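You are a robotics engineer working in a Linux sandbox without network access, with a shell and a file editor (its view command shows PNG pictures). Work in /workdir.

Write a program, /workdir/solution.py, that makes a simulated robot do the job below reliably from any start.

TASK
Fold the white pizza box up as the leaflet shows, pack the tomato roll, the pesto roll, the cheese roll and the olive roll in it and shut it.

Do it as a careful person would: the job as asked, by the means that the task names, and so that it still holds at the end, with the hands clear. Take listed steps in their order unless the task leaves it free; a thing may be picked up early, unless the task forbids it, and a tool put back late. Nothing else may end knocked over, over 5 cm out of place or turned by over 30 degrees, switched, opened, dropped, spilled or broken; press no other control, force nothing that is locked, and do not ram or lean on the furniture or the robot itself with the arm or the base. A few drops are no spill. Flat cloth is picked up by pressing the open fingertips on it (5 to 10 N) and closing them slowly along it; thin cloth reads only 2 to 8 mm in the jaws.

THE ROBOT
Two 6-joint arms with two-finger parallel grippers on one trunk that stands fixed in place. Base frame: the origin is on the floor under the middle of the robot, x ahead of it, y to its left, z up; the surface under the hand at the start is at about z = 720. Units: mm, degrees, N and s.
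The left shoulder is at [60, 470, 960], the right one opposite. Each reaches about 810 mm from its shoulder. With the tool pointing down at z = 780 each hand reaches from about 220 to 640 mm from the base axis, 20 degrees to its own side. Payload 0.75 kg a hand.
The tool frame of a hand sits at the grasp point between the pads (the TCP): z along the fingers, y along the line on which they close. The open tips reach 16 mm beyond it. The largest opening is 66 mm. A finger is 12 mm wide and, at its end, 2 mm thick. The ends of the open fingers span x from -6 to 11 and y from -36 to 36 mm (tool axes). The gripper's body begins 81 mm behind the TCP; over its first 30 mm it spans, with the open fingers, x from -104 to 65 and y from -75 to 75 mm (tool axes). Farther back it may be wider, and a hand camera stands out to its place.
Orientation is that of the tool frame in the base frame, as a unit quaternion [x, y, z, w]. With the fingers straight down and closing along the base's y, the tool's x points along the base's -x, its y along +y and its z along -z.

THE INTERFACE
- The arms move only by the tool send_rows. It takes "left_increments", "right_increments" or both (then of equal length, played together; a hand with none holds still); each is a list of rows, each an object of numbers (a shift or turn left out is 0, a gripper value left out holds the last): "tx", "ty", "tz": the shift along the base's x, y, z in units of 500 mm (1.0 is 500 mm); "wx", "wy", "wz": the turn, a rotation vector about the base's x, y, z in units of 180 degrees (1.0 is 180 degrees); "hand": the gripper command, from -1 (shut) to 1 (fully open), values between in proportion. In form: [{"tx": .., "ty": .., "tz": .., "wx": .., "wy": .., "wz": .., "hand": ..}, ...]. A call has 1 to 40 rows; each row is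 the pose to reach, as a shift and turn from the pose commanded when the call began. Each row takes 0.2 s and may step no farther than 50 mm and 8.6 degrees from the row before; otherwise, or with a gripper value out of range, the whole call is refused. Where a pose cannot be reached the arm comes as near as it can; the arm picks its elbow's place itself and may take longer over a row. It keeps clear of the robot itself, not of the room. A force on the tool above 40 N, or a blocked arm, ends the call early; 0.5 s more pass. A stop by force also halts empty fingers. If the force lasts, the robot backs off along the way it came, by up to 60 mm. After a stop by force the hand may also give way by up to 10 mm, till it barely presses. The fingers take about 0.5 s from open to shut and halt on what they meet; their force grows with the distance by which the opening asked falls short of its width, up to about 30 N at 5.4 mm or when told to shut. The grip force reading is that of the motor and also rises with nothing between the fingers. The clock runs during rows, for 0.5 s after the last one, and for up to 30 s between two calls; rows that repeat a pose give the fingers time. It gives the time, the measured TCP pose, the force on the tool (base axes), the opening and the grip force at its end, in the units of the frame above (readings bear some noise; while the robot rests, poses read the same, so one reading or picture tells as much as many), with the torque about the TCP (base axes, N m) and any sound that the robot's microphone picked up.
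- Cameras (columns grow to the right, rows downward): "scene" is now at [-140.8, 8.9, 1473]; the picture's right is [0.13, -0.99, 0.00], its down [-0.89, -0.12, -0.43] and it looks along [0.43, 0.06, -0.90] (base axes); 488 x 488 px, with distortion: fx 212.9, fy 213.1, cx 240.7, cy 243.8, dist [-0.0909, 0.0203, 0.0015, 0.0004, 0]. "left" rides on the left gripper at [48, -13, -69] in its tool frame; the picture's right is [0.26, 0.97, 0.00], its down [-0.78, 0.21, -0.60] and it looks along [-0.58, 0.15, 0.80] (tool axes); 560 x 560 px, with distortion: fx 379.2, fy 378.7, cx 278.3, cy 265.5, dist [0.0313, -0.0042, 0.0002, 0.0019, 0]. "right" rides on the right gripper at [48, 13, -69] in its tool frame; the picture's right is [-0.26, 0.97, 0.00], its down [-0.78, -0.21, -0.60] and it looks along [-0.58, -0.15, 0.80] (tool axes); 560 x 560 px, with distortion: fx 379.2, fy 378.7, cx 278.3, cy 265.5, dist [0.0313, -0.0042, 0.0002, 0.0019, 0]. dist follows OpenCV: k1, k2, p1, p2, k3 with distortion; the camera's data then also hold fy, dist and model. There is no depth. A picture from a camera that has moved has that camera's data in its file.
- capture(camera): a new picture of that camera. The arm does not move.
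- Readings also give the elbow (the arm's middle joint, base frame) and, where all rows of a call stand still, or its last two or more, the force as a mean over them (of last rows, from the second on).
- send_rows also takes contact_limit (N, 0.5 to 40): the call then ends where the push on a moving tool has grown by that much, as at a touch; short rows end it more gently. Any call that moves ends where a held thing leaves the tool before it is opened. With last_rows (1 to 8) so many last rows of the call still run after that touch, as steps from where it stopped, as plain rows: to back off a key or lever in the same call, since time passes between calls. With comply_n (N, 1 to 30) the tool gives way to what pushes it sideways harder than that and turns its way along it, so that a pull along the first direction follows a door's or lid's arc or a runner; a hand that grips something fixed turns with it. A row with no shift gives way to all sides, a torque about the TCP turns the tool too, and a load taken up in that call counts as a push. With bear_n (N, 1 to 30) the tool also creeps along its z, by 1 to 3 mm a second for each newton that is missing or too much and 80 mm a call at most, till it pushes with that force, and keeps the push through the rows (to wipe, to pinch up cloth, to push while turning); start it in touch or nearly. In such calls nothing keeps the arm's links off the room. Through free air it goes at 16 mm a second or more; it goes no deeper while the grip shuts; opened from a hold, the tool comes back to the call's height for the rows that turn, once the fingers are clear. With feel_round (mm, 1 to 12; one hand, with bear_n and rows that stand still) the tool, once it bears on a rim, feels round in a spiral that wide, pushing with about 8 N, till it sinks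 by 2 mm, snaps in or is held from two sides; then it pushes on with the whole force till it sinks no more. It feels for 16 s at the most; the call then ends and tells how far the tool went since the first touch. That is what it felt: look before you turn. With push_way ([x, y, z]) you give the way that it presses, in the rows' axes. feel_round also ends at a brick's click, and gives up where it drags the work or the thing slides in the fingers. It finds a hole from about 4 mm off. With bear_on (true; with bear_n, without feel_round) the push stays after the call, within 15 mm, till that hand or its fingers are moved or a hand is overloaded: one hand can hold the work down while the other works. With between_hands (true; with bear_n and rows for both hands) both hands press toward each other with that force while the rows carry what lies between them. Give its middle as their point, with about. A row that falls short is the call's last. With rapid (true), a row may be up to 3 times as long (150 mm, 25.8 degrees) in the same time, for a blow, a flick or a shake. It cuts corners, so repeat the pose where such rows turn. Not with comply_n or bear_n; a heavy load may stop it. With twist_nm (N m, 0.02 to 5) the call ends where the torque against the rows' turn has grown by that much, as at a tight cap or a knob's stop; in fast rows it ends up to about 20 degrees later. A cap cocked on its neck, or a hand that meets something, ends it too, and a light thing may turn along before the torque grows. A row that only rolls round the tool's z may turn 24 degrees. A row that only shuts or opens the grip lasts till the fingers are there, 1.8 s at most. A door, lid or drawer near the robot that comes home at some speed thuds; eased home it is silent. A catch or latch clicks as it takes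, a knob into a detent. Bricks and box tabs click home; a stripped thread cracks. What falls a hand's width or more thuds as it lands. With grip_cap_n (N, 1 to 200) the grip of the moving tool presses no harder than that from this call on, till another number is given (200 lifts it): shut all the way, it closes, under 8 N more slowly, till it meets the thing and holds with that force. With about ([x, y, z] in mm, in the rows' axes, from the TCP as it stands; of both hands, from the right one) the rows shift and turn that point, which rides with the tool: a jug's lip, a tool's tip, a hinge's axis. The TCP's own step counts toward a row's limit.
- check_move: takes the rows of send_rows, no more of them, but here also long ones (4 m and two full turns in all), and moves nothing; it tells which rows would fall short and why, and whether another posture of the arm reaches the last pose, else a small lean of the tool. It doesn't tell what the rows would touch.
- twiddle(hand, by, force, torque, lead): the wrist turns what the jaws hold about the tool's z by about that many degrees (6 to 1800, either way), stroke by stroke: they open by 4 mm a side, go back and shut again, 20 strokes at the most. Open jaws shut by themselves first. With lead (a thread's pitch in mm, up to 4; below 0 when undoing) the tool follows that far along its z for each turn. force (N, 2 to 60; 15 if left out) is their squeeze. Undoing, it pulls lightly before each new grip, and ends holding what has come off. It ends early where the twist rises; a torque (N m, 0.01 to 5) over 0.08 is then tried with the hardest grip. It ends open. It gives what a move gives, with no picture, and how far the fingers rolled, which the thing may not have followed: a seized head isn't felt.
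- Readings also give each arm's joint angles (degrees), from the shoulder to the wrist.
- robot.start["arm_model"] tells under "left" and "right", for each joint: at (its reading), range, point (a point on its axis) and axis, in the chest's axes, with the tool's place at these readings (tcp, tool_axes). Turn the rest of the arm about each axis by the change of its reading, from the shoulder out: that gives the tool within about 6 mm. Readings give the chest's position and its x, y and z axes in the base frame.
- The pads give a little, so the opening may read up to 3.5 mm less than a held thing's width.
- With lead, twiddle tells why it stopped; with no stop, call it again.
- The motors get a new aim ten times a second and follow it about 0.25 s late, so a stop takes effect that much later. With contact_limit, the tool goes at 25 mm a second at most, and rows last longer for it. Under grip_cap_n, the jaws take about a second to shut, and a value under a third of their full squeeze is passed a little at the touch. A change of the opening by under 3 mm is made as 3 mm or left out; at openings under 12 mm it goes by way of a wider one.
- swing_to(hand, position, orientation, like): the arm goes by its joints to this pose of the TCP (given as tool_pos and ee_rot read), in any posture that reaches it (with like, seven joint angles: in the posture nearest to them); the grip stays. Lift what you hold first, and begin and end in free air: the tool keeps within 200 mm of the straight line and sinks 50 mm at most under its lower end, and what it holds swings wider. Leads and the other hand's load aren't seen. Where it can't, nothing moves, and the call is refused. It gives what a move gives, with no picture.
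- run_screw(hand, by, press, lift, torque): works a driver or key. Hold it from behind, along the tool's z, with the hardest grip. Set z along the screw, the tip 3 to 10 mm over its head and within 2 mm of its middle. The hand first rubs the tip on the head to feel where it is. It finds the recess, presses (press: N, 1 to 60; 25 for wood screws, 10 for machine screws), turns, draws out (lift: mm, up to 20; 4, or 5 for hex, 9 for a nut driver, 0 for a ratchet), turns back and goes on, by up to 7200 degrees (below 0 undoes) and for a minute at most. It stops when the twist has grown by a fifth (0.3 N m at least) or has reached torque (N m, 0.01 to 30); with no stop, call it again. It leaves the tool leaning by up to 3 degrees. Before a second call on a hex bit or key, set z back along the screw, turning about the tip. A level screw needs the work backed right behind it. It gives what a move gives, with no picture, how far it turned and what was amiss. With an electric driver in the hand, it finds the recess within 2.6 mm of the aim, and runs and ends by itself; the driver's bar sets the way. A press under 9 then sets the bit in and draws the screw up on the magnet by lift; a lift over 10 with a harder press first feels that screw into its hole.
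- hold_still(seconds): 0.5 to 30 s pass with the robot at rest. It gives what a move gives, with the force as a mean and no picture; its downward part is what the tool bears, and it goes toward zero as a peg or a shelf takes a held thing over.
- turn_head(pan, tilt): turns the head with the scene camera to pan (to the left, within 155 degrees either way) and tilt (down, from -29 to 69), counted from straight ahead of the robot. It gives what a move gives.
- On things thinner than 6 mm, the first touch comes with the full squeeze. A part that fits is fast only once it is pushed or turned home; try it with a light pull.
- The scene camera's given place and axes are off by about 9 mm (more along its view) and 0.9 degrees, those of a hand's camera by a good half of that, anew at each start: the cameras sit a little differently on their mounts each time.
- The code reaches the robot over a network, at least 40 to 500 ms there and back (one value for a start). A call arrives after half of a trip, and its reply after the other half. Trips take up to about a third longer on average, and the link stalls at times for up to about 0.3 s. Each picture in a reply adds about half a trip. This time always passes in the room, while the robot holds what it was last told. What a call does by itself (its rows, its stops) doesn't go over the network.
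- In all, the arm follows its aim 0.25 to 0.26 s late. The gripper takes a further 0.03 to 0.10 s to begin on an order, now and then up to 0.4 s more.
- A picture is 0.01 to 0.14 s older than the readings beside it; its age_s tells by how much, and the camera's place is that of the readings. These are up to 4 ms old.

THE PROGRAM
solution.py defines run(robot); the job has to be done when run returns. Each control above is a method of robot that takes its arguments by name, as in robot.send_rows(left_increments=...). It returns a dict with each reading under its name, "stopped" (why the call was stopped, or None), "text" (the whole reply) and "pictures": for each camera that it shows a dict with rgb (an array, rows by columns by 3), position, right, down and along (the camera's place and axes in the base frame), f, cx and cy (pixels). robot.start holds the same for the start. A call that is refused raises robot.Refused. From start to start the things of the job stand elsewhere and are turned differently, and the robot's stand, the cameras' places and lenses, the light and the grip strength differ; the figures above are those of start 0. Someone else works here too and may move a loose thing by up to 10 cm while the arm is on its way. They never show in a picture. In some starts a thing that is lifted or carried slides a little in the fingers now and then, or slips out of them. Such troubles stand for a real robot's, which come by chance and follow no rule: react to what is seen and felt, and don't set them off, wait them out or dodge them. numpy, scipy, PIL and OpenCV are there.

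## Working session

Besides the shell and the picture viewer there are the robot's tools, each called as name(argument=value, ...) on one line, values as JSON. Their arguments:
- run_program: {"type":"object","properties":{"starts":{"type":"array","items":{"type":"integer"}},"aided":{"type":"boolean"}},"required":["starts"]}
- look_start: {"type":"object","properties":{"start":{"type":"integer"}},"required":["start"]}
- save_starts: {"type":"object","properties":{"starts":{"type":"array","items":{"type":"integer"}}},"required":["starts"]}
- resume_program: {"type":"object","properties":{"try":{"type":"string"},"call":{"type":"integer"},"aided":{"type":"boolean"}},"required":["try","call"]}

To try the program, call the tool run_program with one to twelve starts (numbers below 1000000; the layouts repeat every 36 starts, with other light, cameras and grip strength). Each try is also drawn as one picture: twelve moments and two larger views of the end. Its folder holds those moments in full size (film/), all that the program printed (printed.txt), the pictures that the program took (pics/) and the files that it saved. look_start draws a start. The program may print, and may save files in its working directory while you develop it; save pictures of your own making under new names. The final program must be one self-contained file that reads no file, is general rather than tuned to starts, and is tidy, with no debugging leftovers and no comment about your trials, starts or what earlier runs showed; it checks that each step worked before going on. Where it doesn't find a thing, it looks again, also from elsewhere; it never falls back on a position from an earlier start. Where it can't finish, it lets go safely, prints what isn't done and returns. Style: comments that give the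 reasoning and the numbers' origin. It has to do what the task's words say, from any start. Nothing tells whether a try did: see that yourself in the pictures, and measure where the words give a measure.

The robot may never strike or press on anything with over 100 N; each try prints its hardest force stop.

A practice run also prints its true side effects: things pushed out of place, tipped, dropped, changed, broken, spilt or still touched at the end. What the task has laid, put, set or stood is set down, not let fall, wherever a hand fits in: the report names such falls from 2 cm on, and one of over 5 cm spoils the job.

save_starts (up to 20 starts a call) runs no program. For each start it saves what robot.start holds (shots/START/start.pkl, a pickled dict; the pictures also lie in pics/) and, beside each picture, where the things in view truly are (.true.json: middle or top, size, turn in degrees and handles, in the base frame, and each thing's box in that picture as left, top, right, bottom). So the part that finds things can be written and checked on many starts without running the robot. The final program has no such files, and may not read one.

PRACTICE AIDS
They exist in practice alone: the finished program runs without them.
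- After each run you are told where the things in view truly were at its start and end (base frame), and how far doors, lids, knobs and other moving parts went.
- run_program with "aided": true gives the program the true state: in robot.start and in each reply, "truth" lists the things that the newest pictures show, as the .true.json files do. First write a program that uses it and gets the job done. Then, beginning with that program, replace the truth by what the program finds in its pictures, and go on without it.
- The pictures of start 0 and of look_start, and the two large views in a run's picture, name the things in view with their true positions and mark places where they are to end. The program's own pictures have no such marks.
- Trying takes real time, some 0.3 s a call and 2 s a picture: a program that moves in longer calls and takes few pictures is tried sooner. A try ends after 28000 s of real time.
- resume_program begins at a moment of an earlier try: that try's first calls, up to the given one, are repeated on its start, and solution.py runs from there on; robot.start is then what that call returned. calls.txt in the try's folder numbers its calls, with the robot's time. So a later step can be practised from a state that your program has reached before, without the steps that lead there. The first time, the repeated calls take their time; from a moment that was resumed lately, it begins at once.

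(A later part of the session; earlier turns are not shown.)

run_program(starts=[26,45,55,70,38,48,60,65], aided=true)

```text
start 26: the program ran to its end; ended at 1135 s after 597 calls; force stops 4, the hardest at 48 N; side effects: roll board was pushed out of place; picture: runs/084_start26/film.png
truly, at the start (base frame, mm): white pizza box middle [510.0, 374.0, 721.0], turned 34.0 degrees; tomato roll middle [505.0, -56.0, 742.0], turned -108.0 degrees; white pizza box inside top [509.0, 375.0, 723.0], turned 34.0 degrees; pesto roll middle [532.0, 29.0, 742.0], turned -28.0 degrees; cheese roll middle [413.0, -27.0, 742.0], turned 52.0 degrees; olive roll middle [441.0, 59.0, 742.0], turned 132.0 degrees; white pizza box left side middle [406.0, 305.0, 721.0], turned to 0.0 degrees (shut 90.0, open 0.0); white pizza box left back ear middle [340.0, 404.0, 721.0], turned to 0.0 degrees (shut 90.0, open 0.0); serving board middle [473.0, 1.0, 726.0], turned -108.0 degrees; white pizza box left front ear middle [472.0, 205.0, 721.0], turned to -0.0 degrees (shut 90.0, open 0.0); white pizza box back wall middle [444.0, 474.0, 721.0], turned to -0.0 degrees (shut 90.0, open 0.0); white pizza box front wall middle [576.0, 274.0, 721.0], turned to -0.0 degrees (shut 90.0, open 0.0); white pizza box wall top middle [592.0, 250.0, 721.0], turned to -0.0 degrees (shut 90.0, open 0.0); white pizza box left lid wing middle [283.0, 509.0, 721.0], turned to 0.0 degrees (shut 90.0, open 0.0); white pizza box inner wall middle [608.0, 226.0, 721.0], turned to -0.0 degrees (shut 90.0, open 0.0); white pizza box lid middle [380.0, 569.0, 721.0], turned to 0.0 degrees (shut 90.0, open 0.0)
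truly, at the end (base frame, mm): white pizza box middle [419.0, 12.0, 721.0], turned -1.0 degrees; tomato roll middle [461.0, 50.0, 733.0], turned -137.0 degrees; white pizza box inside top [419.0, 14.0, 723.0], turned -1.0 degrees; pesto roll middle [383.0, 57.0, 733.0], turned 0.0 degrees; cheese roll middle [455.0, -19.0, 733.0], turned 141.0 degrees; olive roll middle [360.0, -232.0, 742.0], turned 131.0 degrees; serving board middle [391.0, -290.0, 726.0], turned -109.0 degrees; white pizza box wall top middle [418.0, -79.0, 773.0], turned to 87.4 degrees (shut 90.0, open 0.0); white pizza box front wall middle [418.0, -82.0, 747.0], turned to 89.4 degrees (shut 90.0, open 0.0); white pizza box inner wall middle [418.0, -75.0, 748.0], turned to 91.8 degrees (shut 90.0, open 0.0); white pizza box lid flap middle [424.0, 286.0, 872.0], turned to 75.8 degrees (shut 90.0, open 0.0); white pizza box left side middle [320.0, 14.0, 747.0], turned to 89.1 degrees (shut 90.0, open 0.0); white pizza box right side middle [518.0, 11.0, 747.0], turned to 89.8 degrees (shut 90.0, open 0.0); white pizza box left lid wing middle [327.0, 214.0, 820.0], turned to 87.7 degrees (shut 90.0, open 0.0); white pizza box lid middle [423.0, 221.0, 802.0], turned to -0.2 degrees (shut 90.0, open 0.0); white pizza box left back ear middle [350.0, 104.0, 747.0], turned to 89.5 degrees (shut 90.0, open 0.0)
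truly, parts that move: white pizza box left side turns from 90 (shut) to 0 (open) degrees: 0 at the start, 0 to 141 on the way, 89.1 at the end; white pizza box left back ear turns from 90 (shut) to 0 (open) degrees: 0 at the start, -10.5 to 156.4 on the way, 89.5 at the end; white pizza box left front ear turns from 90 (shut) to 0 (open) degrees: -0 at the start, -10.3 to 153.3 on the way, 89.6 at the end; white pizza box back wall turns from 90 (shut) to 0 (open) degrees: -0 at the start, -0.6 to 35.1 on the way, 35.1 at the end; white pizza box front wall turns from 90 (shut) to 0 (open) degrees: -0 at the start, -1.2 to 90.5 on the way, 89.4 at the end; white pizza box wall top turns from 90 (shut) to 0 (open) degrees: -0 at the start, -0.2 to 97.5 on the way, 87.4 at the end; white pizza box left lid wing turns from 90 (shut) to 0 (open) degrees: 0 at the start, 0 to 151.4 on the way, 87.7 at the end; white pizza box inner wall turns from 90 (shut) to 0 (open) degrees: -0 at the start, -0 to 109.3 on the way, 91.8 at the end
BE-1
 carry_by_side(F25) 195lookl [-3  6  0]; bend(F18 max153) 212lookl [-2  6  0] NFE88/88; bend(F18 max156) 223lookl [-4  6  0] NBE89/88; bend(F18 max150) 242lookl [-3  6  1] FFE88/88; bend(F18 max155) 254lookl [-4  7  0] FBE88/88;
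== turn_in_ears ck256 t516 [413.0, 244.0] y-1 FS88 FFE88 FBE88 NS83 NFE88 NBE88
 nip(F33 max28) 272lookl [-2  6  0] IW7/9; nip(F34 max41) 288lookl [-3  6  0] IW16/18; carry_by_side(F19) 298lookl [0 5 1]; 313cal [ 0.7 -0.1 -0.4 -0.4 -0.3  2.7] [420.6  76.3   0.7];
== start_inner_wall ck313 t612 [422.0, 74.0] y0 IW18 FS88 FFE88 NS84 NFE88 NBE88
  ! 325 ['roll_front', 'trace'] stopped in row 9 (right hand): the held thing left the tool; []
 roll_front(F32)  ! 347 ['land', 'touch_down']  ['heard: click, click']
 seat_front(F28) 355lookl [-1  8  0] FW88/89;
== lock_front ck355 t688 [421.0, 73.0] y0 FW89 WT89 IW90 FS90 FFE90 FBE84 NS89 NFE90 NBE88
  ! 368 ['fold', 'nip'] stopped in row 2 (left hand): the force on the tool passed i []
 nip(F35 max34) 371lookl [-2  6  0] LF13/nan; 378lookl [1 7 1]; lift_lid(F24 max0) 388lookl [0 6 0] BW35/34 L1/nan LF12/nan;
== raise_back ck388 t758 [422.0, 37.0] y0 FW90 WT89 IW92 BW34 FS90 FFE90 FBE90 NS89 NFE90 NBE90
 391lookl [0 7 1]; bend(F24 max151) 404lookl [0 9 1] FWG87/nan BW34/nan; 407lookl [-1  8  0]; bend(F21 max151) 418lookl [-3  5  0] NWG90/nan BW34/35; 421lookl [1 6 1]; 423lookl [-1  9  1] LF-3/-2 BW34/nan; bend(F23 max129) 434lookl [-4  9  0] LF79/76;
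== fold_lid_flaps ck438 t888 [420.0, 12.0] y-1 BW35 LF76 FWG88 NWG88
 440lookr [-2  1  1]; 445board [ 389. -287.  -18.] [391.0, -290.0]; move_roll(F26) 461lookr [-2  2  1]; 466board [ 387. -289.  -18.] [391.0, -290.0]; move_roll(F28) 482lookr [-2  2  1]; 487board [ 388. -288.  -18.] [391.0, -290.0]; move_roll(F25) 503lookr [-2  2  1]; 508board [ 389. -287.  -18.] [391.0, -290.0]; 513lookr [-2  2  1]; 518board [ 387. -289.  -18.] [391.0, -290.0]; 525lookr [-2  2  1]; 530board [ 388. -288.  -18.] [391.0, -290.0]; 537lookr [-2  1  1]; 542board [ 389. -287.  -18.] [391.0, -290.0]; 547lookr [-2  2  1]; 552board [ 387. -289.  -18.] [391.0, -290.0]; 557lookr [-2  2  1]; 562board [ 388. -288.  -18.] [391.0, -290.0]; 569lookr [-2  1  1]; 574board [ 389. -287.  -18.] [391.0, -290.0]; 579lookr [-2  2  1]; 584board [ 387. -289.  -18.] [391.0, -290.0]; 589lookr [-2  2  1]; 594board [ 388. -288.  -18.] [391.0, -290.0];
FAILED 597 GiveUp('only 3 of the rolls are in the box') ['pack:1688'] [419.0, 12.0] y-1 FW89 WT87 IW92 LF76 FS90 FFE90 NS89 NWG88 NFE90

start 45: the program ran to its end; ended at 917 s after 495 calls; force stops 9, the hardest at 55 N; side effects: roll board was pushed out of place; pizza box inner is still touched; picture: runs/084_start45/film.png
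truly, at the start (base frame, mm): white pizza box middle [447.0, 220.0, 721.0], turned -1.0 degrees; tomato roll middle [313.0, -130.0, 742.0], turned 95.0 degrees; white pizza box inside top [447.0, 221.0, 723.0], turned -1.0 degrees; pesto roll middle [321.0, -219.0, 742.0], turned 175.0 degrees; cheese roll middle [409.0, -121.0, 742.0], turned -105.0 degrees; olive roll middle [417.0, -211.0, 742.0], turned -25.0 degrees; serving board middle [365.0, -170.0, 726.0], turned 95.0 degrees; white pizza box left front ear middle [321.0, 101.0, 721.0], turned to -0.0 degrees (shut 90.0, open 0.0); white pizza box left side middle [323.0, 221.0, 721.0], turned to 0.0 degrees (shut 90.0, open 0.0); white pizza box front wall middle [445.0, 100.0, 721.0], turned to -0.0 degrees (shut 90.0, open 0.0); white pizza box wall top middle [445.0, 71.0, 721.0], turned to -0.0 degrees (shut 90.0, open 0.0); white pizza box inner wall middle [445.0, 43.0, 721.0], turned to -0.0 degrees (shut 90.0, open 0.0); white pizza box left back ear middle [324.0, 341.0, 721.0], turned to 0.0 degrees (shut 90.0, open 0.0); white pizza box back wall middle [449.0, 339.0, 721.0], turned to -0.0 degrees (shut 90.0, open 0.0); white pizza box right front ear middle [570.0, 98.0, 721.0], turned to -0.0 degrees (shut 90.0, open 0.0); white pizza box right side middle [572.0, 218.0, 721.0], turned to 0.0 degrees (shut 90.0, open 0.0)
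truly, at the end (base frame, mm): white pizza box middle [421.0, 137.0, 722.0], turned 0.0 degrees; tomato roll middle [324.0, -216.0, 742.0], turned 94.0 degrees; white pizza box inside top [421.0, 139.0, 723.0], turned 0.0 degrees; pesto roll middle [331.0, -306.0, 742.0], turned 174.0 degrees; cheese roll middle [391.0, -201.0, 742.0], turned -108.0 degrees; olive roll middle [426.0, -299.0, 742.0], turned -26.0 degrees; white pizza box inner wall middle [421.0, -9.0, 770.0], turned to 44.6 degrees (shut 90.0, open 0.0); white pizza box wall top middle [421.0, -7.0, 742.0], turned to 25.0 degrees (shut 90.0, open 0.0); white pizza box front wall middle [421.0, 19.0, 731.0], turned to 20.6 degrees (shut 90.0, open 0.0); white pizza box right front ear middle [491.0, 46.0, 748.0], turned to 88.5 degrees (shut 90.0, open 0.0); white pizza box left front ear middle [351.0, 43.0, 747.0], turned to 83.7 degrees (shut 90.0, open 0.0); white pizza box right side middle [520.0, 137.0, 747.0], turned to 88.9 degrees (shut 90.0, open 0.0); white pizza box left side middle [322.0, 137.0, 747.0], turned to 89.7 degrees (shut 90.0, open 0.0); white pizza box right back ear middle [492.0, 229.0, 748.0], turned to 87.6 degrees (shut 90.0, open 0.0); white pizza box left back ear middle [350.0, 229.0, 747.0], turned to 87.8 degrees (shut 90.0, open 0.0); serving board middle [375.0, -258.0, 726.0], turned 94.0 degrees
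truly, parts that move: white pizza box left front ear turns from 90 (shut) to 0 (open) degrees: -0 at the start, -49.8 to 152.2 on the way, 83.7 at the end; white pizza box left side turns from 90 (shut) to 0 (open) degrees: 0 at the start, 0 to 153.6 on the way, 89.7 at the end; white pizza box front wall turns from 90 (shut) to 0 (open) degrees: -0 at the start, -1.7 to 90.4 on the way, 20.6 at the end; white pizza box wall top turns from 90 (shut) to 0 (open) degrees: -0 at the start, -0.2 to 71.3 on the way, 25 at the end; white pizza box inner wall turns from 90 (shut) to 0 (open) degrees: -0 at the start, -0 to 112.6 on the way, 44.6 at the end; white pizza box left back ear turns from 90 (shut) to 0 (open) degrees: 0 at the start, -50.2 to 157.7 on the way, 87.8 at the end; white pizza box back wall turns from 90 (shut) to 0 (open) degrees: -0 at the start, -0.5 to 0.4 on the way, 0 at the end; white pizza box right front ear turns from 90 (shut) to 0 (open) degrees: -0 at the start, -29.9 to 150.7 on the way, 88.5 at the end
 ['fold', 'nip'] stopped in row 2 (left hand): the force on the tool passed i []
 nip(F40 max36) 146lookl [-2  5  1] NS14/15; carry_by_side(F27) 156lookl [-2  4  0]; sweep(F39 max154) 172lookl [-2  6  0] NS93/91 NFE-4/-25 NBE-6/-25;
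== raise_sides ck174 t337 [428.0, 220.0] y-1 FS86 FFE-14 FBE-14 NS91 NFE-25 NBE-25
 carry_by_side(F25) 184lookl [-3  5  0]; bend(F25 max152) 201lookl [-2  5  0] NFE87/88; bend(F23 max158) 212lookl [-2  5  0] NBE89/88; bend(F25 max151) 231lookl [-3  5  0] FFE87/87; bend(F17 max156) 243lookl [-4  6  0] FBE88/88;
== turn_in_ears ck245 t501 [415.0, 245.0] y0 FS88 FFE87 FBE88 NS92 NFE88 NBE88
 nip(F34 max3) 261lookl [-2  5 -1] IW1/3; nip(F33 max32) 277lookl [-2  5  0] IW9/12; carry_by_side(F22) 287lookl [-3  6  0]; nip(F33 max43) 303lookl [-1  5  0] IW16/19; carry_by_side(F19) 313lookl [-2  4  0]; 328cal [ 0.3  0.3  0.1 -1.8  2.9  0.1] [413.   71.9   0.5];
== start_inner_wall ck328 t639 [420.0, 75.0] y1 IW19 FS86 FFE87 NS86 NFE88 NBE88
  ! 340 ['roll_front', 'trace'] stopped in row 6 (right hand): the held thing left the tool; []
  ! 341 ['roll_front', 'trace'] stopped in row 2 (right hand): the held thing left the tool; []
 roll_front(F32) 362lookr [-8 -3  0]; seat_front(F34) 374lookr [-7 -4  0];  ! 376 ['lock_front', 'pinch'] stopped in row 5 (right hand): the force on the tool passed  []
  ! 382 ['lock_front', 'seat_front'] stopped in row 4 (right hand): the force on the tool passed  []
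  ! 384 ['lock_front', 'seat_front'] stopped in row 4 (right hand): the force on the tool passed  []
  ! 386 ['lock_front', 'seat_front'] stopped in row 5 (right hand): the force on the tool passed  []
  ! 389 ['lock_front', 'seat_front'] stopped in row 4 (right hand): the force on the tool passed  []
  ! 391 ['lock_front', 'seat_front'] stopped in row 5 (right hand): the force on the tool passed  []
  ! 393 ['lock_front', 'seat_front'] stopped in row 5 (right hand): the force on the tool passed  []
 400lookr [-7 -4  0]; seat_front(F34)  ! 411 ['lock_front', 'pinch'] stopped in row 5 (right hand): the force on the tool passed  []
 seat_front(F29) seat_front(F31) survey_box 476lookl [  1 -43   0] FW88/25;
== lock_front ck476 t890 [424.0, 58.0] y3 FW25 WT31 IW53 FS89 FFE89 FBE88 NS90 NFE84 NBE88
 483lookl [-2  5  0]; 486lookl [-2  5  0]; 489lookl [-2  5  0]; 492lookl [-2  5  0]; 495lookl [-2  5  0];
FAILED 495 GiveUp('the box does not slide') ['raise_back:1563', 'fold:1285', 'slide:1150'] [421.0, 137.0] y0 FW21 WT25 IW45 FS89 FFE88 FBE88 NS90 NFE84

start 55: the program ran to its end; ended at 1220 s after 618 calls; force stops 3, the hardest at 44 N; side effects: none; picture: runs/084_start55/film.png
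truly, at the start (base frame, mm): white pizza box middle [538.0, 346.0, 721.0], turned 5.0 degrees; tomato roll middle [553.0, -86.0, 742.0], turned -78.0 degrees; white pizza box inside top [538.0, 347.0, 723.0], turned 5.0 degrees; pesto roll middle [535.0, 2.0, 742.0], turned 2.0 degrees; cheese roll middle [459.0, -105.0, 742.0], turned 82.0 degrees; olive roll middle [441.0, -17.0, 742.0], turned 162.0 degrees; serving board middle [497.0, -51.0, 726.0], turned -78.0 degrees; white pizza box left side middle [414.0, 336.0, 721.0], turned to 0.0 degrees (shut 90.0, open 0.0); white pizza box left front ear middle [424.0, 216.0, 721.0], turned to -0.0 degrees (shut 90.0, open 0.0); white pizza box left back ear middle [405.0, 454.0, 721.0], turned to 0.0 degrees (shut 90.0, open 0.0); white pizza box front wall middle [548.0, 226.0, 721.0], turned to -0.0 degrees (shut 90.0, open 0.0); white pizza box wall top middle [551.0, 198.0, 721.0], turned to -0.0 degrees (shut 90.0, open 0.0); white pizza box back wall middle [529.0, 465.0, 721.0], turned to -0.0 degrees (shut 90.0, open 0.0); white pizza box inner wall middle [553.0, 169.0, 721.0], turned to -0.0 degrees (shut 90.0, open 0.0); white pizza box right side middle [663.0, 356.0, 721.0], turned to 0.0 degrees (shut 90.0, open 0.0); white pizza box right front ear middle [672.0, 236.0, 721.0], turned to -0.0 degrees (shut 90.0, open 0.0)
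truly, at the end (base frame, mm): white pizza box left back ear middle [374.0, 290.0, 747.0], turned to 89.5 degrees (shut 90.0, open 0.0); white pizza box back wall middle [445.0, 292.0, 747.0], turned to 87.6 degrees (shut 90.0, open 0.0); white pizza box lid middle [442.0, 204.0, 769.0], turned to 94.5 degrees (shut 90.0, open 0.0); white pizza box left lid wing middle [347.0, 204.0, 749.0], turned to 88.0 degrees (shut 90.0, open 0.0); white pizza box left side middle [343.0, 200.0, 747.0], turned to 89.6 degrees (shut 90.0, open 0.0); white pizza box right lid wing middle [537.0, 199.0, 749.0], turned to 88.0 degrees (shut 90.0, open 0.0); white pizza box right side middle [541.0, 194.0, 747.0], turned to 89.7 degrees (shut 90.0, open 0.0); white pizza box wall top middle [440.0, 106.0, 773.0], turned to 88.2 degrees (shut 90.0, open 0.0)
truly, parts that move: white pizza box left side turns from 90 (shut) to 0 (open) degrees: 0 at the start, 0 to 141 on the way, 89.6 at the end; white pizza box left front ear turns from 90 (shut) to 0 (open) degrees: -0 at the start, -10.4 to 154 on the way, 89.6 at the end; white pizza box left back ear turns from 90 (shut) to 0 (open) degrees: 0 at the start, -10.7 to 157.4 on the way, 89.5 at the end; white pizza box front wall turns from 90 (shut) to 0 (open) degrees: -0 at the start, -1.9 to 90.5 on the way, 89.4 at the end; white pizza box wall top turns from 90 (shut) to 0 (open) degrees: -0 at the start, -0.1 to 97 on the way, 88.2 at the end; white pizza box back wall turns from 90 (shut) to 0 (open) degrees: -0 at the start, -0.9 to 90.5 on the way, 87.6 at the end; white pizza box inner wall turns from 90 (shut) to 0 (open) degrees: -0 at the start, -0 to 110.1 on the way, 91 at the end; white pizza box right side turns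 from 90 (shut) to 0 (open) degrees: 0 at the start, 0 to 149.6 on the way, 89.7 at the end
ookl [-4  3  1] IW14/17; carry_by_side(F18) 311lookl [-4  3  0]; 326cal [ 1.   0.3 -0.2 -2.4  0.1 -1. ] [417.9  75.1   0.3];
== start_inner_wall ck326 t642 [421.0, 73.0] y0 IW17 FS88 FFE88 NS84 NFE87 NBE88
  ! 339 ['roll_front', 'trace'] stopped in row 9 (right hand): the held thing left the tool; []
  ! 340 ['roll_front', 'trace'] stopped in row 2 (right hand): the held thing left the tool; []
  ! 342 ['lock_front', 'roll_front'] stopped in row 3 (right hand): the held thing left the tool; []
  ! 344 ['lock_front', 'roll_front'] stopped in row 3 (right hand): the held thing left the tool; []
  ! 346 ['lock_front', 'roll_front'] stopped in row 3 (right hand): the held thing left the tool; []
 roll_front(F27)  ! 357 ['lock_front', 'seat_front']  ['heard: click, click']
 seat_front(F29) 373lookl [-4  4  0] FW88/89;
== lock_front ck373 t725 [421.0, 76.0] y0 FW89 WT89 IW90 FS90 FFE90 FBE84 NS89 NFE90 NBE88
  ! 386 ['fold', 'nip'] stopped in row 2 (left hand): the force on the tool passed i []
 nip(F35 max35) 389lookl [-2  3  0] LF15/nan; 396lookl [-4  3  1]; lift_lid(F23 max0) 406lookl [-3  2  1] BW35/34 L-1/nan LF15/nan;
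== raise_back ck406 t798 [427.0, 37.0] y-1 FW90 WT89 IW91 BW34 FS90 FFE90 FBE90 NS89 NFE90 NBE90
 409lookl [-3  3  1]; bend(F25 max150) 421lookl [-4  4  1] FWG87/nan BW33/nan; 424lookl [-5  3  1]; bend(F21 max150) 436lookl [-3  7  0] NWG87/nan BW33/nan; 439lookl [-4  3  0]; 441lookl [-3  4  1] LF-2/-1 BW33/nan; bend(F24 max129) 452lookl [-6  5  0] LF78/76;
== fold_lid_flaps ck456 t934 [443.0, 12.0] y-1 L-1 LF76 FWG87 NWG87
 458lookr [-3  1  0]; 465board [ 431. -280.    9.] [425.0, -281.0]; move_roll(F26) 481lookr [-3  1  0]; 486board [ 408. -282.    9.] [425.0, -281.0]; move_roll(F27) 502lookr [-3  0  0]; 507board [ 406. -284.    9.] [425.0, -281.0]; move_roll(F24) 523lookr [-3  1  0]; 528board [ 407. -283.    9.] [425.0, -281.0]; move_roll(F24) 544lookr [-3  1  0];
== pack ck545 t1077 [443.0, 12.0] y-1 FW89 WT88 IW91 BW33 LF76 FS90 FFE90 NS89 NFE90 NBE90
 547lookl [-5  3  0] BW34/33 L-3/-1 LF78/nan; close_lid(F20) 586lookl [-4  7  0] L96/92 BW90/88 LF90/87;
== shut ck586 t1164 [444.0, 9.0] y-1 WT88 IW91 BW88 L92 LF87 NS90 NWG88 NFE90 NBE89
 drag_box(F24) 597lookl [-5  5  1]; 602board [ 408. -282.    9.] [425.0, -281.0]; drag_board(F33) 616board [518. -42.   3.] [527.0, -45.0];
== put_board_back ck616 t1215 [442.0, 197.0] y-2 FW89 WT88 IW91 BW88 L94 LF85 FFE90 NFE90 NBE90
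END [442.0, 197.0] y-2 WT88 BW88 L94 FS90 FWG88 FBE90 NS90 NWG88 NBE90

start 70: the program ran to its end; ended at 1360 s after 646 calls; force stops 7, the hardest at 47 N; side effects: none; picture: runs/084_start70/film.png
truly, at the start (base frame, mm): white pizza box middle [529.0, 293.0, 721.0], turned 11.0 degrees; tomato roll middle [447.0, -93.0, 742.0], turned 135.0 degrees; white pizza box inside top [529.0, 294.0, 723.0], turned 11.0 degrees; pesto roll middle [511.0, -157.0, 742.0], turned -145.0 degrees; cheese roll middle [516.0, -26.0, 742.0], turned -65.0 degrees; olive roll middle [579.0, -90.0, 742.0], turned 15.0 degrees; white pizza box left side middle [407.0, 268.0, 721.0], turned to 0.0 degrees (shut 90.0, open 0.0); white pizza box back wall middle [505.0, 410.0, 721.0], turned to -0.0 degrees (shut 90.0, open 0.0); white pizza box left back ear middle [384.0, 385.0, 721.0], turned to 0.0 degrees (shut 90.0, open 0.0); white pizza box front wall middle [553.0, 175.0, 721.0], turned to -0.0 degrees (shut 90.0, open 0.0); white pizza box right side middle [651.0, 318.0, 721.0], turned to 0.0 degrees (shut 90.0, open 0.0); white pizza box left front ear middle [431.0, 150.0, 721.0], turned to -0.0 degrees (shut 90.0, open 0.0); white pizza box wall top middle [559.0, 147.0, 721.0], turned to -0.0 degrees (shut 90.0, open 0.0); white pizza box right back ear middle [628.0, 434.0, 721.0], turned to 0.0 degrees (shut 90.0, open 0.0); white pizza box lid middle [483.0, 522.0, 721.0], turned to 0.0 degrees (shut 90.0, open 0.0); white pizza box inner wall middle [565.0, 119.0, 721.0], turned to -0.0 degrees (shut 90.0, open 0.0)
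truly, at the end (base frame, mm): white pizza box left back ear middle [363.0, 274.0, 747.0], turned to 89.5 degrees (shut 90.0, open 0.0); white pizza box back wall middle [434.0, 279.0, 747.0], turned to 87.6 degrees (shut 90.0, open 0.0); white pizza box lid middle [434.0, 191.0, 769.0], turned to 94.5 degrees (shut 90.0, open 0.0); white pizza box left lid wing middle [339.0, 188.0, 749.0], turned to 88.0 degrees (shut 90.0, open 0.0); white pizza box left side middle [335.0, 183.0, 747.0], turned to 89.6 degrees (shut 90.0, open 0.0); white pizza box right lid wing middle [529.0, 189.0, 749.0], turned to 88.0 degrees (shut 90.0, open 0.0); white pizza box right side middle [533.0, 184.0, 747.0], turned to 89.7 degrees (shut 90.0, open 0.0)
truly, parts that move: white pizza box left side turns from 90 (shut) to 0 (open) degrees: 0 at the start, 0 to 140.9 on the way, 89.6 at the end; white pizza box back wall turns from 90 (shut) to 0 (open) degrees: -0 at the start, -0.6 to 90.5 on the way, 87.6 at the end; white pizza box left back ear turns from 90 (shut) to 0 (open) degrees: 0 at the start, -10.4 to 157.6 on the way, 89.5 at the end; white pizza box front wall turns from 90 (shut) to 0 (open) degrees: -0 at the start, -2.8 to 90.5 on the way, 89.4 at the end; white pizza box right side turns from 90 (shut) to 0 (open) degrees: 0 at the start, 0 to 148 on the way, 89.7 at the end; white pizza box left front ear turns from 90 (shut) to 0 (open) degrees: -0 at the start, -10.1 to 152.3 on the way, 89.6 at the end; white pizza box wall top turns from 90 (shut) to 0 (open) degrees: -0 at the start, -0.1 to 96.9 on the way, 87.7 at the end; white pizza box right back ear turns from 90 (shut) to 0 (open) degrees: 0 at the start, -27.9 to 154.4 on the way, 89.5 at the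 end
 306lookl [-4 -5 -1] IW16/19; carry_by_side(F33) 318lookl [-7 -4 -1]; 333cal [-0.1 -0.7  0.8  0.2 -0.2  1.1] [423.7  81.6  -0.8];
== start_inner_wall ck333 t702 [427.0, 82.0] y0 IW19 FS86 FFE88 NS84 NFE87 NBE89
  ! 345 ['roll_front', 'trace'] stopped in row 10 (right hand): the held thing left the tool []
 roll_front(F36)  ! 367 ['land', 'touch_down']  ['heard: click, click']
  ! 370 ['lock_front', 'seat_front'] stopped in row 3 (right hand): the force on the tool passed  []
 seat_front(F32) 376lookl [-5 -4  0] FW88/89;
== lock_front ck376 t787 [426.0, 83.0] y-1 FW89 WT90 IW89 FS90 FFE90 FBE88 NS89 NFE90 NBE89
 nip(F32 max6) 392lookl [-7 -4 -1] LF5/nan;  ! 405 ['fold', 'nip'] stopped in row 2 (left hand): the force on the tool passed i []
 nip(F35 max40) 408lookl [-6 -4 -1] LF17/nan; 415lookl [-5 -4 -1]; lift_lid(F26 max0) 425lookl [-6 -4 -1] BW35/35 L-1/nan LF19/nan;
== raise_back ck425 t892 [426.0, 41.0] y1 FW90 WT89 IW92 BW35 FS90 FFE90 FBE90 NS89 NFE90 NBE90
  ! 427 ['move_to', 'travel']  ['left hand out of reach, approached as far as the arm can: ro']
  ! 429 ['move_to', 'travel']  ['left hand out of reach, approached as far as the arm can: ro']
 432lookl [-5 -4 -1]; bend(F23 max150) 445lookl [-8 -5 -1] FWG86/nan BW33/nan; 448lookl [-7 -5 -1]; bend(F25 max151) 460lookl [-7 -3 -1] NWG87/nan BW33/nan; 463lookl [-6 -3 -1]; 465lookl [-7 -3 -1] LF-2/-2 BW33/nan; bend(F25 max129) 476lookl [-11  -2  -1] LF79/76;
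== fold_lid_flaps ck480 t1043 [438.0, 16.0] y1 L-1 LF76 FWG87 NWG87
 482lookr [-4  0 -1]; 487board [ 425. -302.  -47.] [430.0, -298.0]; move_roll(F29) 503lookr [-5  0 -1]; 506board [ 423. -298.   41.] [430.0, -298.0]; move_roll(F29) 522lookr [-5  0  0]; 527board [ 424. -303.   43.] [430.0, -298.0]; move_roll(F27) 543lookr [-5  0  0]; 548board [ 425. -302.  -48.] [430.0, -298.0]; 555lookr [-5 -1  0]; 558board [ 423. -301.   43.] [430.0, -298.0]; move_roll(F29) 574lookr [-5  0  0];
== pack ck575 t1209 [436.0, 17.0] y0 FW89 WT88 IW92 BW33 LF76 FS90 FFE90 NS89 NFE90 NBE90
 577lookl [-6 -5  0] BW33/33 L-1/-1 LF78/nan; close_lid(F21) 616lookl [-7 -2 -1] L97/92 BW93/90 LF90/nan;
== shut ck616 t1303 [435.0, 16.0] y0 WT88 IW92 BW90 L92 FBE90 NS90 NWG88 NFE90 NBE91
 drag_box(F27) 627lookl [-4 -2 -1]; 630board [ 424. -300.   43.] [430.0, -298.0]; drag_board(F34) 644board [527. -88. -47.] [532.0, -85.0];
== put_board_back ck644 t1354 [434.0, 184.0] y0 FW89 WT88 IW92 BW88 L94 LF85 FFE90 NFE90 NBE90
END [434.0, 184.0] y0 BW88 L94 FS90 FWG88 FBE90 NS90 NWG88 NBE90

start 38: the program ran to its end; ended at 1026 s after 493 calls; force stops 3, the hardest at 47 N; side effects: roll board was pushed out of place; pizza box front is still touched; pizza box inner is still touched; picture: runs/084_start38/film.png
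truly, at the start (base frame, mm): white pizza box middle [366.0, 168.0, 721.0], turned -3.0 degrees; tomato roll middle [321.0, -292.0, 742.0], turned -149.0 degrees; white pizza box inside top [366.0, 170.0, 723.0], turned -3.0 degrees; pesto roll middle [398.0, -246.0, 742.0], turned -69.0 degrees; cheese roll middle [272.0, -209.0, 742.0], turned 11.0 degrees; olive roll middle [349.0, -163.0, 742.0], turned 91.0 degrees; white pizza box front wall middle [360.0, 48.0, 721.0], turned to -0.0 degrees (shut 90.0, open 0.0); white pizza box wall top middle [358.0, 19.0, 721.0], turned to -0.0 degrees (shut 90.0, open 0.0); white pizza box left side middle [242.0, 175.0, 721.0], turned to 0.0 degrees (shut 90.0, open 0.0); white pizza box left front ear middle [235.0, 55.0, 721.0], turned to -0.0 degrees (shut 90.0, open 0.0); white pizza box inner wall middle [356.0, -9.0, 721.0], turned to -0.0 degrees (shut 90.0, open 0.0); serving board middle [335.0, -227.0, 726.0], turned -149.0 degrees; white pizza box right side middle [491.0, 161.0, 721.0], turned to 0.0 degrees (shut 90.0, open 0.0); white pizza box right front ear middle [484.0, 41.0, 721.0], turned to -0.0 degrees (shut 90.0, open 0.0); white pizza box back wall middle [373.0, 287.0, 721.0], turned to -0.0 degrees (shut 90.0, open 0.0); white pizza box left back ear middle [249.0, 294.0, 721.0], turned to 0.0 degrees (shut 90.0, open 0.0)
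truly, at the end (base frame, mm): white pizza box middle [388.0, 12.0, 722.0], turned 0.0 degrees; tomato roll middle [360.0, -368.0, 742.0], turned -149.0 degrees; white pizza box inside top [388.0, 14.0, 724.0], turned 0.0 degrees; pesto roll middle [437.0, -322.0, 742.0], turned -69.0 degrees; cheese roll middle [311.0, -285.0, 742.0], turned 11.0 degrees; olive roll middle [388.0, -239.0, 742.0], turned 91.0 degrees; white pizza box wall top middle [388.0, -78.0, 774.0], turned to 88.6 degrees (shut 90.0, open 0.0); white pizza box inner wall middle [388.0, -75.0, 749.0], turned to 92.0 degrees (shut 90.0, open 0.0); white pizza box front wall middle [388.0, -82.0, 748.0], turned to 89.5 degrees (shut 90.0, open 0.0); white pizza box left front ear middle [318.0, -78.0, 749.0], turned to 89.6 degrees (shut 90.0, open 0.0); white pizza box left side middle [289.0, 13.0, 748.0], turned to 89.2 degrees (shut 90.0, open 0.0); white pizza box right side middle [487.0, 12.0, 748.0], turned to 90.3 degrees (shut 90.0, open 0.0); white pizza box left back ear middle [317.0, 103.0, 747.0], turned to 89.6 degrees (shut 90.0, open 0.0); white pizza box right back ear middle [458.0, 103.0, 747.0], turned to 89.6 degrees (shut 90.0, open 0.0); white pizza box back wall middle [388.0, 128.0, 736.0], turned to 34.2 degrees (shut 90.0, open 0.0); serving board middle [374.0, -303.0, 726.0], turned -149.0 degrees
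truly, parts that move: white pizza box front wall turns from 90 (shut) to 0 (open) degrees: -0 at the start, -2.8 to 90.5 on the way, 89.5 at the end; white pizza box wall top turns from 90 (shut) to 0 (open) degrees: -0 at the start, -0.1 to 97.8 on the way, 88.6 at the end; white pizza box left side turns from 90 (shut) to 0 (open) degrees: 0 at the start, 0 to 141.3 on the way, 89.2 at the end; white pizza box left front ear turns from 90 (shut) to 0 (open) degrees: -0 at the start, -11 to 154.8 on the way, 89.6 at the end; white pizza box inner wall turns from 90 (shut) to 0 (open) degrees: -0 at the start, -0 to 108.9 on the way, 92 at the end; white pizza box right side turns from 90 (shut) to 0 (open) degrees: 0 at the start, 0 to 151.3 on the way, 90.3 at the end; white pizza box right front ear turns from 90 (shut) to 0 (open) degrees: -0 at the start, -40.1 to 145.6 on the way, 89.6 at the end; white pizza box back wall turns from 90 (shut) to 0 (open) degrees: -0 at the start, -1.7 to 34.3 on the way, 34.2 at the end
p(F34 max8) 96lookl [-7  1  0] FS7/8; nip(F34 max38) 112lookl [-7  1  0] FS16/17; drag_box(F19) 123lookl [-7  2  0]; sweep(F25 max151) 141lookl [-6  2  0] FS90/90 FFE-21/-19 FBE-19/-19; carry_by_side(F26) 153lookl [-8  1  0]; nip(F31 max6) 169lookl [-7  1  0] NS1/0; nip(F35 max7) 185lookl [-7  1  0] NS7/7; carry_by_side(F29) 195lookl [-7  1 -1];  ! 206 ['fold', 'nip'] stopped in row 17 (left hand): the force on the tool passed  []
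 nip(F31 max16) 211lookl [-7  1  0] NS16/16; carry_by_side(F27) 221lookl [-7  2  0];  ! 232 ['fold', 'sweep'] stopped in row 29 (left hand): the force on the tool passed  []
 sweep(F25 max141) 238lookl [-7  2  0] NS85/84 NFE-2/-1 NBE-1/-1;
== raise_sides ck240 t487 [434.0, 224.0] y0 FS86 FFE-19 FBE-19 NS84 NFE-1 NBE-1
 carry_by_side(F24) 250lookl [-8  1  0]; bend(F15 max155) 267lookl [-8  1  0] NFE88/88; bend(F19 max158) 278lookl [-7  2  0] NBE88/88; bend(F23 max146) 298lookl [-8  1  0] FFE86/86; bend(F17 max157) 310lookl [-8  2  0] FBE89/88;
== turn_in_ears ck312 t667 [411.0, 251.0] y2 FS89 FFE86 FBE88 NS84 NFE88 NBE88
 nip(F35 max2) 328lookl [-8  2  0] IW1/2; nip(F34 max29) 344lookl [-7  2 -1] IW8/10; carry_by_side(F21) 354lookl [-8  2 -1]; nip(F34 max40) 370lookl [-8  1  0] IW14/17; carry_by_side(F17) 380lookl [-8  2  0]; 395cal [-0.  -0.5  0.3  3.  -1.9  1.6] [425.6  85.8   0.9];
== start_inner_wall ck395 t823 [428.0, 78.0] y1 IW17 FS85 FFE86 NS84 NFE88 NBE88
 roll_front(F33)  ! 429 ['land', 'touch_down']  ['heard: click, click']
 seat_front(F31) 437lookl [-9  2  0] FW89/89;
== lock_front ck437 t908 [426.0, 79.0] y0 FW89 WT89 IW90 FS90 FFE90 FBE88 NS89 NFE90 NBE88
 nip(F30 max6) 453lookl [-9  2  0] LF-1/nan;  ! 466 ['fold', 'nip'] stopped in row 2 (left hand): the force on the tool passed i []
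 nip(F34 max34) 469lookl [-8  2  0] LF13/nan; 476lookl [-8  3  0]; lift_lid(F24 max0) 486lookl [-7  2  0] BW35/34 L-1/nan LF12/nan;
== raise_back ck486 t1015 [424.0, 30.0] y0 FW90 WT89 IW92 BW34 FS90 FFE90 FBE90 NS89 NFE90 NBE90
  ! 488 ['move_to', 'travel']  ['left hand out of reach, approached as far as the arm can: ro']
  ! 490 ['move_to', 'travel']  ['left hand out of reach, approached as far as the arm can: ro']
  ! 492 ['move_to', 'travel']  ['left hand out of reach, approached as far as the arm can: ro']

FAILED 493 GiveUp('the left hand does not get to [215. -36. 888.]') ['fold_lid_flaps:1578', 'fold:1285', 'slide:1149', 'g:1826', 'look:1043', 'move_to:921'] [388.0, 12.0] y0 FW90 WT89 IW92 BW34 FS90 FFE90 FBE90 NS89 NFE90 NBE90

start 48: the program ran to its end; ended at 1204 s after 580 calls; force stops 2, the hardest at 45 N; side effects: roll board was pushed out of place; picture: runs/084_start48/film.png
truly, at the start (base frame, mm): white pizza box middle [446.0, 328.0, 721.0], turned 4.0 degrees; tomato roll middle [420.0, -83.0, 742.0], turned -173.0 degrees; white pizza box inside top [446.0, 330.0, 723.0], turned 4.0 degrees; pesto roll middle [509.0, -72.0, 742.0], turned -93.0 degrees; cheese roll middle [408.0, 12.0, 742.0], turned -13.0 degrees; olive roll middle [498.0, 23.0, 742.0], turned 67.0 degrees; white pizza box back wall middle [438.0, 448.0, 721.0], turned to -0.0 degrees (shut 90.0, open 0.0); white pizza box left side middle [321.0, 320.0, 721.0], turned to 0.0 degrees (shut 90.0, open 0.0); white pizza box left back ear middle [314.0, 439.0, 721.0], turned to 0.0 degrees (shut 90.0, open 0.0); white pizza box front wall middle [454.0, 209.0, 721.0], turned to -0.0 degrees (shut 90.0, open 0.0); white pizza box right side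 middle [570.0, 336.0, 721.0], turned to 0.0 degrees (shut 90.0, open 0.0); white pizza box right back ear middle [562.0, 455.0, 721.0], turned to 0.0 degrees (shut 90.0, open 0.0); white pizza box left front ear middle [329.0, 200.0, 721.0], turned to -0.0 degrees (shut 90.0, open 0.0); white pizza box wall top middle [455.0, 180.0, 721.0], turned to -0.0 degrees (shut 90.0, open 0.0); white pizza box lid middle [431.0, 562.0, 721.0], turned to 0.0 degrees (shut 90.0, open 0.0); white pizza box inner wall middle [457.0, 152.0, 721.0], turned to -0.0 degrees (shut 90.0, open 0.0)
truly, at the end (base frame, mm): white pizza box middle [420.0, 16.0, 721.0], turned 0.0 degrees; tomato roll middle [461.0, 57.0, 733.0], turned -85.0 degrees; white pizza box inside top [420.0, 18.0, 723.0], turned 0.0 degrees; pesto roll middle [381.0, 58.0, 733.0], turned -15.0 degrees; cheese roll middle [464.0, -8.0, 733.0], turned 57.0 degrees; olive roll middle [445.0, -214.0, 742.0], turned 65.0 degrees; serving board middle [406.0, -274.0, 726.0], turned -173.0 degrees; white pizza box wall top middle [419.0, -75.0, 773.0], turned to 84.1 degrees (shut 90.0, open 0.0); white pizza box front wall middle [419.0, -78.0, 747.0], turned to 89.5 degrees (shut 90.0, open 0.0); white pizza box inner wall middle [419.0, -71.0, 748.0], turned to 95.0 degrees (shut 90.0, open 0.0); white pizza box lid flap middle [421.0, 302.0, 857.0], turned to 76.1 degrees (shut 90.0, open 0.0); white pizza box right side middle [519.0, 16.0, 747.0], turned to 89.7 degrees (shut 90.0, open 0.0); teal gym shorts middle [709.0, -174.0, 754.0], its own corners (two of the hem, then the upper outer ends) [[663.0, -164.0, 721.0], [672.0, -293.0, 721.0], [776.0, -293.0, 725.0], [802.0, -144.0, 722.0]], the middle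 of its top edge [729.0, -250.0, 721.0], 18% lying open; white pizza box left side middle [320.0, 17.0, 747.0], turned to 89.0 degrees (shut 90.0, open 0.0); white pizza box left lid wing middle [326.0, 225.0, 811.0], turned to 87.4 degrees (shut 90.0, open 0.0); white pizza box right back ear middle [491.0, 107.0, 747.0], turned to 89.6 degrees (shut 90.0, open 0.0)
truly, parts that move: white pizza box back wall turns from 90 (shut) to 0 (open) degrees: -0 at the start, -0.5 to 34.3 on the way, 30.9 at the end; white pizza box left side turns from 90 (shut) to 0 (open) degrees: 0 at the start, 0 to 140.9 on the way, 89 at the end; white pizza box left back ear turns from 90 (shut) to 0 (open) degrees: 0 at the start, -10.4 to 157.8 on the way, 89.6 at the end; white pizza box front wall turns from 90 (shut) to 0 (open) degrees: -0 at the start, -1.7 to 90.5 on the way, 89.5 at the end; white pizza box right side turns from 90 (shut) to 0 (open) degrees: 0 at the start, 0 to 149.7 on the way, 89.7 at the end; white pizza box right back ear turns from 90 (shut) to 0 (open) degrees: 0 at the start, -34.3 to 154.5 on the way, 89.6 at the end; white pizza box left front ear turns from 90 (shut) to 0 (open) degrees: -0 at the start, -10.2 to 155 on the way, 89.6 at the end; white pizza box wall top turns from 90 (shut) to 0 (open) degrees: -0 at the start, -0.1 to 97.8 on the way, 84.1 at the end
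x154) 240lookl [1 5 0] FBE89/88;
== turn_in_ears ck242 t537 [404.0, 249.0] y1 FS88 FFE88 FBE88 NS84 NFE88 NBE88
 nip(F33 max27) 258lookl [2 4 0] IW7/9; nip(F33 max39) 274lookl [1 3 0] IW14/16; carry_by_side(F30) 284lookl [3 4 0]; 299cal [-0.2  0.3 -0.2 -0.1  1.1  2. ] [416.3  72.6  -0.1];
== start_inner_wall ck299 t644 [417.0, 73.0] y0 IW16 FS86 FFE88 NS84 NFE88 NBE88
  ! 312 ['roll_front', 'trace'] stopped in row 7 (right hand): the held thing left the tool; []
  ! 314 ['lock_front', 'roll_front'] stopped in row 3 (right hand): the held thing left the tool; []
 roll_front(F30)  ! 335 ['land', 'touch_down']  ['heard: click, click']
 seat_front(F32) 343lookl [7 4 0] FW87/89;
== lock_front ck343 t730 [416.0, 74.0] y0 FW89 WT86 IW93 FS90 FFE90 FBE88 NS89 NFE90 NBE88
 nip(F31 max34) 359lookl [ 0  6 -1] LF12/nan; 363lookr [-1  0  0]; 369lookl [3 4 0]; lift_lid(F16 max0) 379lookl [4 5 0] BW35/34 L-2/nan LF21/nan;
== raise_back ck379 t814 [421.0, 38.0] y0 FW90 WT86 IW95 BW34 FS90 FFE90 FBE90 NS89 NFE90 NBE90
  ! 381 ['move_to', 'travel']  ['left hand out of reach, approached as far as the arm can: ro']
  ! 383 ['move_to', 'travel']  ['left hand out of reach, approached as far as the arm can: ro']
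 386lookl [4 4 0]; bend(F22 max152) 398lookl [4 7 0] FWG87/nan BW34/nan; 401lookl [3 6 0]; bend(F24 max152) 413lookl [4 7 0] NWG88/nan BW34/nan; 416lookl [3 5 0]; 418lookl [3 6 0] LF1/1 BW33/nan; bend(F24 max130) 429lookl [0 4 0] LF76/nan;
== fold_lid_flaps ck433 t966 [420.0, 16.0] y0 BW31 L-1 LF76 FWG87 NWG87
 435lookr [-1 -1  0]; 438board [ 405. -270.    7.] [406.0, -274.0]; move_roll(F31) 454lookr [-1  0  0]; 457board [ 406. -269.    7.] [406.0, -274.0]; move_roll(F31) 473lookr [-1 -1  0]; 476board [ 404. -262.    7.] [406.0, -274.0]; move_roll(F30) 492lookr [-1 -1  0]; 495board [ 405. -267.    8.] [406.0, -274.0]; 502lookr [-1 -1  0]; 505board [ 406. -269.    7.] [406.0, -274.0]; 512lookr [-1  0  0]; 515board [ 404. -262.    7.] [406.0, -274.0]; 522lookr [-2 -1  0]; 525board [ 405. -264.    8.] [406.0, -274.0]; 532lookr [-2 -1  0]; 535board [ 406. -269.    8.] [406.0, -274.0]; 542lookr [-2 -1  0]; 545board [ 404. -262.    7.] [406.0, -274.0]; 552lookr [-2 -1  0]; 555board [ 405. -264.    8.] [406.0, -274.0]; 562lookr [-2 -1  0]; 565board [ 406. -269.    7.] [406.0, -274.0]; 572lookr [-2 -1  0]; 575board [ 404. -262.    7.] [406.0, -274.0];
FAILED 580 GiveUp('only 3 of the rolls are in the box') ['pack:1688'] [420.0, 16.0] y0 FW90 WT84 IW95 LF76 FS90 FFE90 NS89 NFE90

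start 60: the program ran to its end; ended at 906 s after 465 calls; force stops 4, the hardest at 50 N; side effects: roll board was pushed out of place; pizza box front is still touched; pizza box inner is still touched; picture: runs/084_start60/film.png
truly, at the start (base frame, mm): white pizza box middle [424.0, 176.0, 721.0], turned 15.0 degrees; tomato roll middle [410.0, -226.0, 742.0], turned -172.0 degrees; white pizza box inside top [424.0, 178.0, 723.0], turned 15.0 degrees; pesto roll middle [499.0, -214.0, 742.0], turned -92.0 degrees; cheese roll middle [397.0, -131.0, 742.0], turned -12.0 degrees; olive roll middle [486.0, -119.0, 742.0], turned 68.0 degrees; serving board middle [448.0, -173.0, 726.0], turned -172.0 degrees; white pizza box inner wall middle [471.0, 5.0, 721.0], turned to -0.0 degrees (shut 90.0, open 0.0); white pizza box left side middle [304.0, 143.0, 721.0], turned to 0.0 degrees (shut 90.0, open 0.0); white pizza box left front ear middle [336.0, 27.0, 721.0], turned to -0.0 degrees (shut 90.0, open 0.0); white pizza box wall top middle [463.0, 33.0, 721.0], turned to -0.0 degrees (shut 90.0, open 0.0); white pizza box left back ear middle [273.0, 258.0, 721.0], turned to 0.0 degrees (shut 90.0, open 0.0); white pizza box front wall middle [456.0, 60.0, 721.0], turned to -0.0 degrees (shut 90.0, open 0.0); white pizza box back wall middle [393.0, 292.0, 721.0], turned to -0.0 degrees (shut 90.0, open 0.0); white pizza box left lid wing middle [251.0, 375.0, 721.0], turned to 0.0 degrees (shut 90.0, open 0.0); white pizza box right side middle [544.0, 209.0, 721.0], turned to 0.0 degrees (shut 90.0, open 0.0)
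truly, at the end (base frame, mm): white pizza box middle [388.0, 23.0, 723.0], turned 1.0 degrees; tomato roll middle [368.0, -325.0, 742.0], turned -170.0 degrees; white pizza box inside top [388.0, 24.0, 724.0], turned 1.0 degrees; pesto roll middle [456.0, -310.0, 742.0], turned -90.0 degrees; cheese roll middle [351.0, -231.0, 742.0], turned -10.0 degrees; olive roll middle [439.0, -199.0, 742.0], turned 70.0 degrees; white pizza box wall top middle [390.0, -68.0, 775.0], turned to 90.0 degrees (shut 90.0, open 0.0); white pizza box inner wall middle [390.0, -65.0, 750.0], turned to 90.6 degrees (shut 90.0, open 0.0); white pizza box front wall middle [390.0, -71.0, 749.0], turned to 89.5 degrees (shut 90.0, open 0.0); white pizza box left front ear middle [320.0, -69.0, 750.0], turned to 89.6 degrees (shut 90.0, open 0.0); white pizza box left side middle [289.0, 21.0, 748.0], turned to 89.2 degrees (shut 90.0, open 0.0); white pizza box right side middle [487.0, 25.0, 748.0], turned to 90.2 degrees (shut 90.0, open 0.0); white pizza box left back ear middle [315.0, 112.0, 747.0], turned to 89.6 degrees (shut 90.0, open 0.0); white pizza box right back ear middle [456.0, 115.0, 747.0], turned to 89.6 degrees (shut 90.0, open 0.0); serving board middle [404.0, -271.0, 726.0], turned -170.0 degrees; white pizza box back wall middle [386.0, 138.0, 736.0], turned to 34.2 degrees (shut 90.0, open 0.0)
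truly, parts that move: white pizza box inner wall turns from 90 (shut) to 0 (open) degrees: -0 at the start, -0 to 101.3 on the way, 90.6 at the end; white pizza box left side turns from 90 (shut) to 0 (open) degrees: 0 at the start, 0 to 140.7 on the way, 89.2 at the end; white pizza box left front ear turns from 90 (shut) to 0 (open) degrees: -0 at the start, -9.7 to 152.2 on the way, 89.6 at the end; white pizza box wall top turns from 90 (shut) to 0 (open) degrees: -0 at the start, -0.1 to 97.7 on the way, 90 at the end; white pizza box left back ear turns from 90 (shut) to 0 (open) degrees: 0 at the start, -9.9 to 157.7 on the way, 89.6 at the end; white pizza box front wall turns from 90 (shut) to 0 (open) degrees: -0 at the start, -3.2 to 90.8 on the way, 89.5 at the end; white pizza box back wall turns from 90 (shut) to 0 (open) degrees: -0 at the start, -0.5 to 34.2 on the way, 34.2 at the end; white pizza box left lid wing turns from 90 (shut) to 0 (open) degrees: 0 at the start, 0 to 0.2 on the way, 0.2 at the end
0/10; carry_by_side(F29) 177lookl [-3 -8 -2];  ! 188 ['fold', 'sweep'] stopped in row 30 (left hand): the force on the tool passed  []
 sweep(F30 max141) 194lookl [-2 -9 -1] NS83/84 NFE2/-1 NBE-0/-1;
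== raise_sides ck196 t373 [433.0, 232.0] y0 FS86 FFE-13 FBE-13 NS84 NFE-1 NBE-1
 carry_by_side(F26) 206lookl [-2 -9 -1]; 213lookr [ 2 -3 -1]; bend(F22 max152) 229lookl [-2 -8 -1] NFE88/89; bend(F20 max158) 240lookl [-3 -7 -2] NBE88/88; bend(F23 max152) 258lookl [-3 -7 -2] FFE88/89; bend(F23 max156) 270lookl [-4 -6 -2] FBE89/88;
== turn_in_ears ck272 t551 [411.0, 261.0] y3 FS88 FFE89 FBE88 NS83 NFE89 NBE88
 nip(F36 max26) 288lookl [-3 -8 -2] IW7/9;  ! 299 ['fold', 'nip'] stopped in row 17 (left hand): the force on the tool passed  []
 nip(F36 max12) 304lookl [-1 -8 -2] IW8/10; carry_by_side(F21) 314lookl [-2 -9 -2]; nip(F37 max40) 330lookl [-2 -8 -1] IW15/17; carry_by_side(F19) 340lookl [-6 -9 -1]; 355cal [-0.8 -0.5  0.3  1.2  1.  -0.8] [422.5  85.    0.9];
== start_inner_wall ck355 t696 [424.0, 87.0] y2 IW17 FS86 FFE88 NS84 NFE88 NBE87
  ! 369 ['lock_front', 'roll_front'] stopped in row 3 (right hand): the held thing left the tool; []
  ! 372 ['lock_front', 'roll_front'] stopped in row 3 (right hand): the held thing left the tool; []
 roll_front(F38)  ! 378 ['lock_front', 'seat_front']  ['heard: click, click']
  ! 394 ['lock_front', 'seat_front'] stopped in row 3 (right hand): the force on the tool passed  []
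 seat_front(F33) 400lookl [-6 -7 -2] FW88/89;
== lock_front ck400 t776 [420.0, 87.0] y2 FW89 WT90 IW89 FS90 FFE90 FBE88 NS89 NFE90 NBE87
 nip(F31 max9) 416lookl [-9 -7 -2] LF8/nan;  ! 429 ['fold', 'nip'] stopped in row 1 (left hand): the force on the tool passed i []
 nip(F38 max43) 432lookl [-9 -7 -2] LF19/nan; 436lookr [-1  0 -1]; 438lookl [-6 -8 -2]; 442lookr [-2  0 -1]; 448lookl [-5 -7 -1]; lift_lid(F18 max0) 458lookl [-7 -7 -1] BW35/34 L-2/nan LF18/nan;
== raise_back ck458 t894 [424.0, 39.0] y1 FW90 WT90 IW91 BW34 FS90 FFE90 FBE90 NS89 NFE90 NBE90
  ! 460 ['move_to', 'travel']  ['left hand out of reach, approached as far as the arm can: ro']
  ! 462 ['move_to', 'travel']  ['left hand out of reach, approached as far as the arm can: ro']
  ! 464 ['move_to', 'travel']  ['left hand out of reach, approached as far as the arm can: ro']

FAILED 465 GiveUp('the left hand does not get to [216. -36. 890.]') ['fold_lid_flaps:1578', 'fold:1285', 'slide:1149', 'g:1826', 'look:1043', 'move_to:921'] [388.0, 23.0] y1 FW90 WT90 IW91 FS90 FFE90 FBE90 NS89 NFE90 NBE90

start 65: the program ran to its end; ended at 1300 s after 660 calls; force stops 3, the hardest at 43 N; side effects: roll board was pushed out of place; picture: runs/084_start65/film.png
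truly, at the start (base frame, mm): white pizza box middle [485.0, 336.0, 721.0], turned -21.0 degrees; tomato roll middle [574.0, -86.0, 742.0], turned -32.0 degrees; white pizza box inside top [486.0, 337.0, 723.0], turned -21.0 degrees; pesto roll middle [498.0, -39.0, 742.0], turned 48.0 degrees; cheese roll middle [524.0, -168.0, 742.0], turned 128.0 degrees; olive roll middle [447.0, -120.0, 742.0], turned -152.0 degrees; white pizza box left front ear middle [326.0, 269.0, 721.0], turned to -0.0 degrees (shut 90.0, open 0.0); white pizza box front wall middle [442.0, 224.0, 721.0], turned to -0.0 degrees (shut 90.0, open 0.0); white pizza box wall top middle [431.0, 197.0, 721.0], turned to -0.0 degrees (shut 90.0, open 0.0); white pizza box inner wall middle [421.0, 170.0, 721.0], turned to -0.0 degrees (shut 90.0, open 0.0); serving board middle [511.0, -103.0, 726.0], turned -32.0 degrees; white pizza box left side middle [369.0, 381.0, 721.0], turned to 0.0 degrees (shut 90.0, open 0.0); white pizza box right front ear middle [558.0, 179.0, 721.0], turned to -0.0 degrees (shut 90.0, open 0.0); white pizza box right side middle [601.0, 290.0, 721.0], turned to 0.0 degrees (shut 90.0, open 0.0); white pizza box left back ear middle [412.0, 492.0, 721.0], turned to 0.0 degrees (shut 90.0, open 0.0); white pizza box back wall middle [529.0, 447.0, 721.0], turned to -0.0 degrees (shut 90.0, open 0.0)
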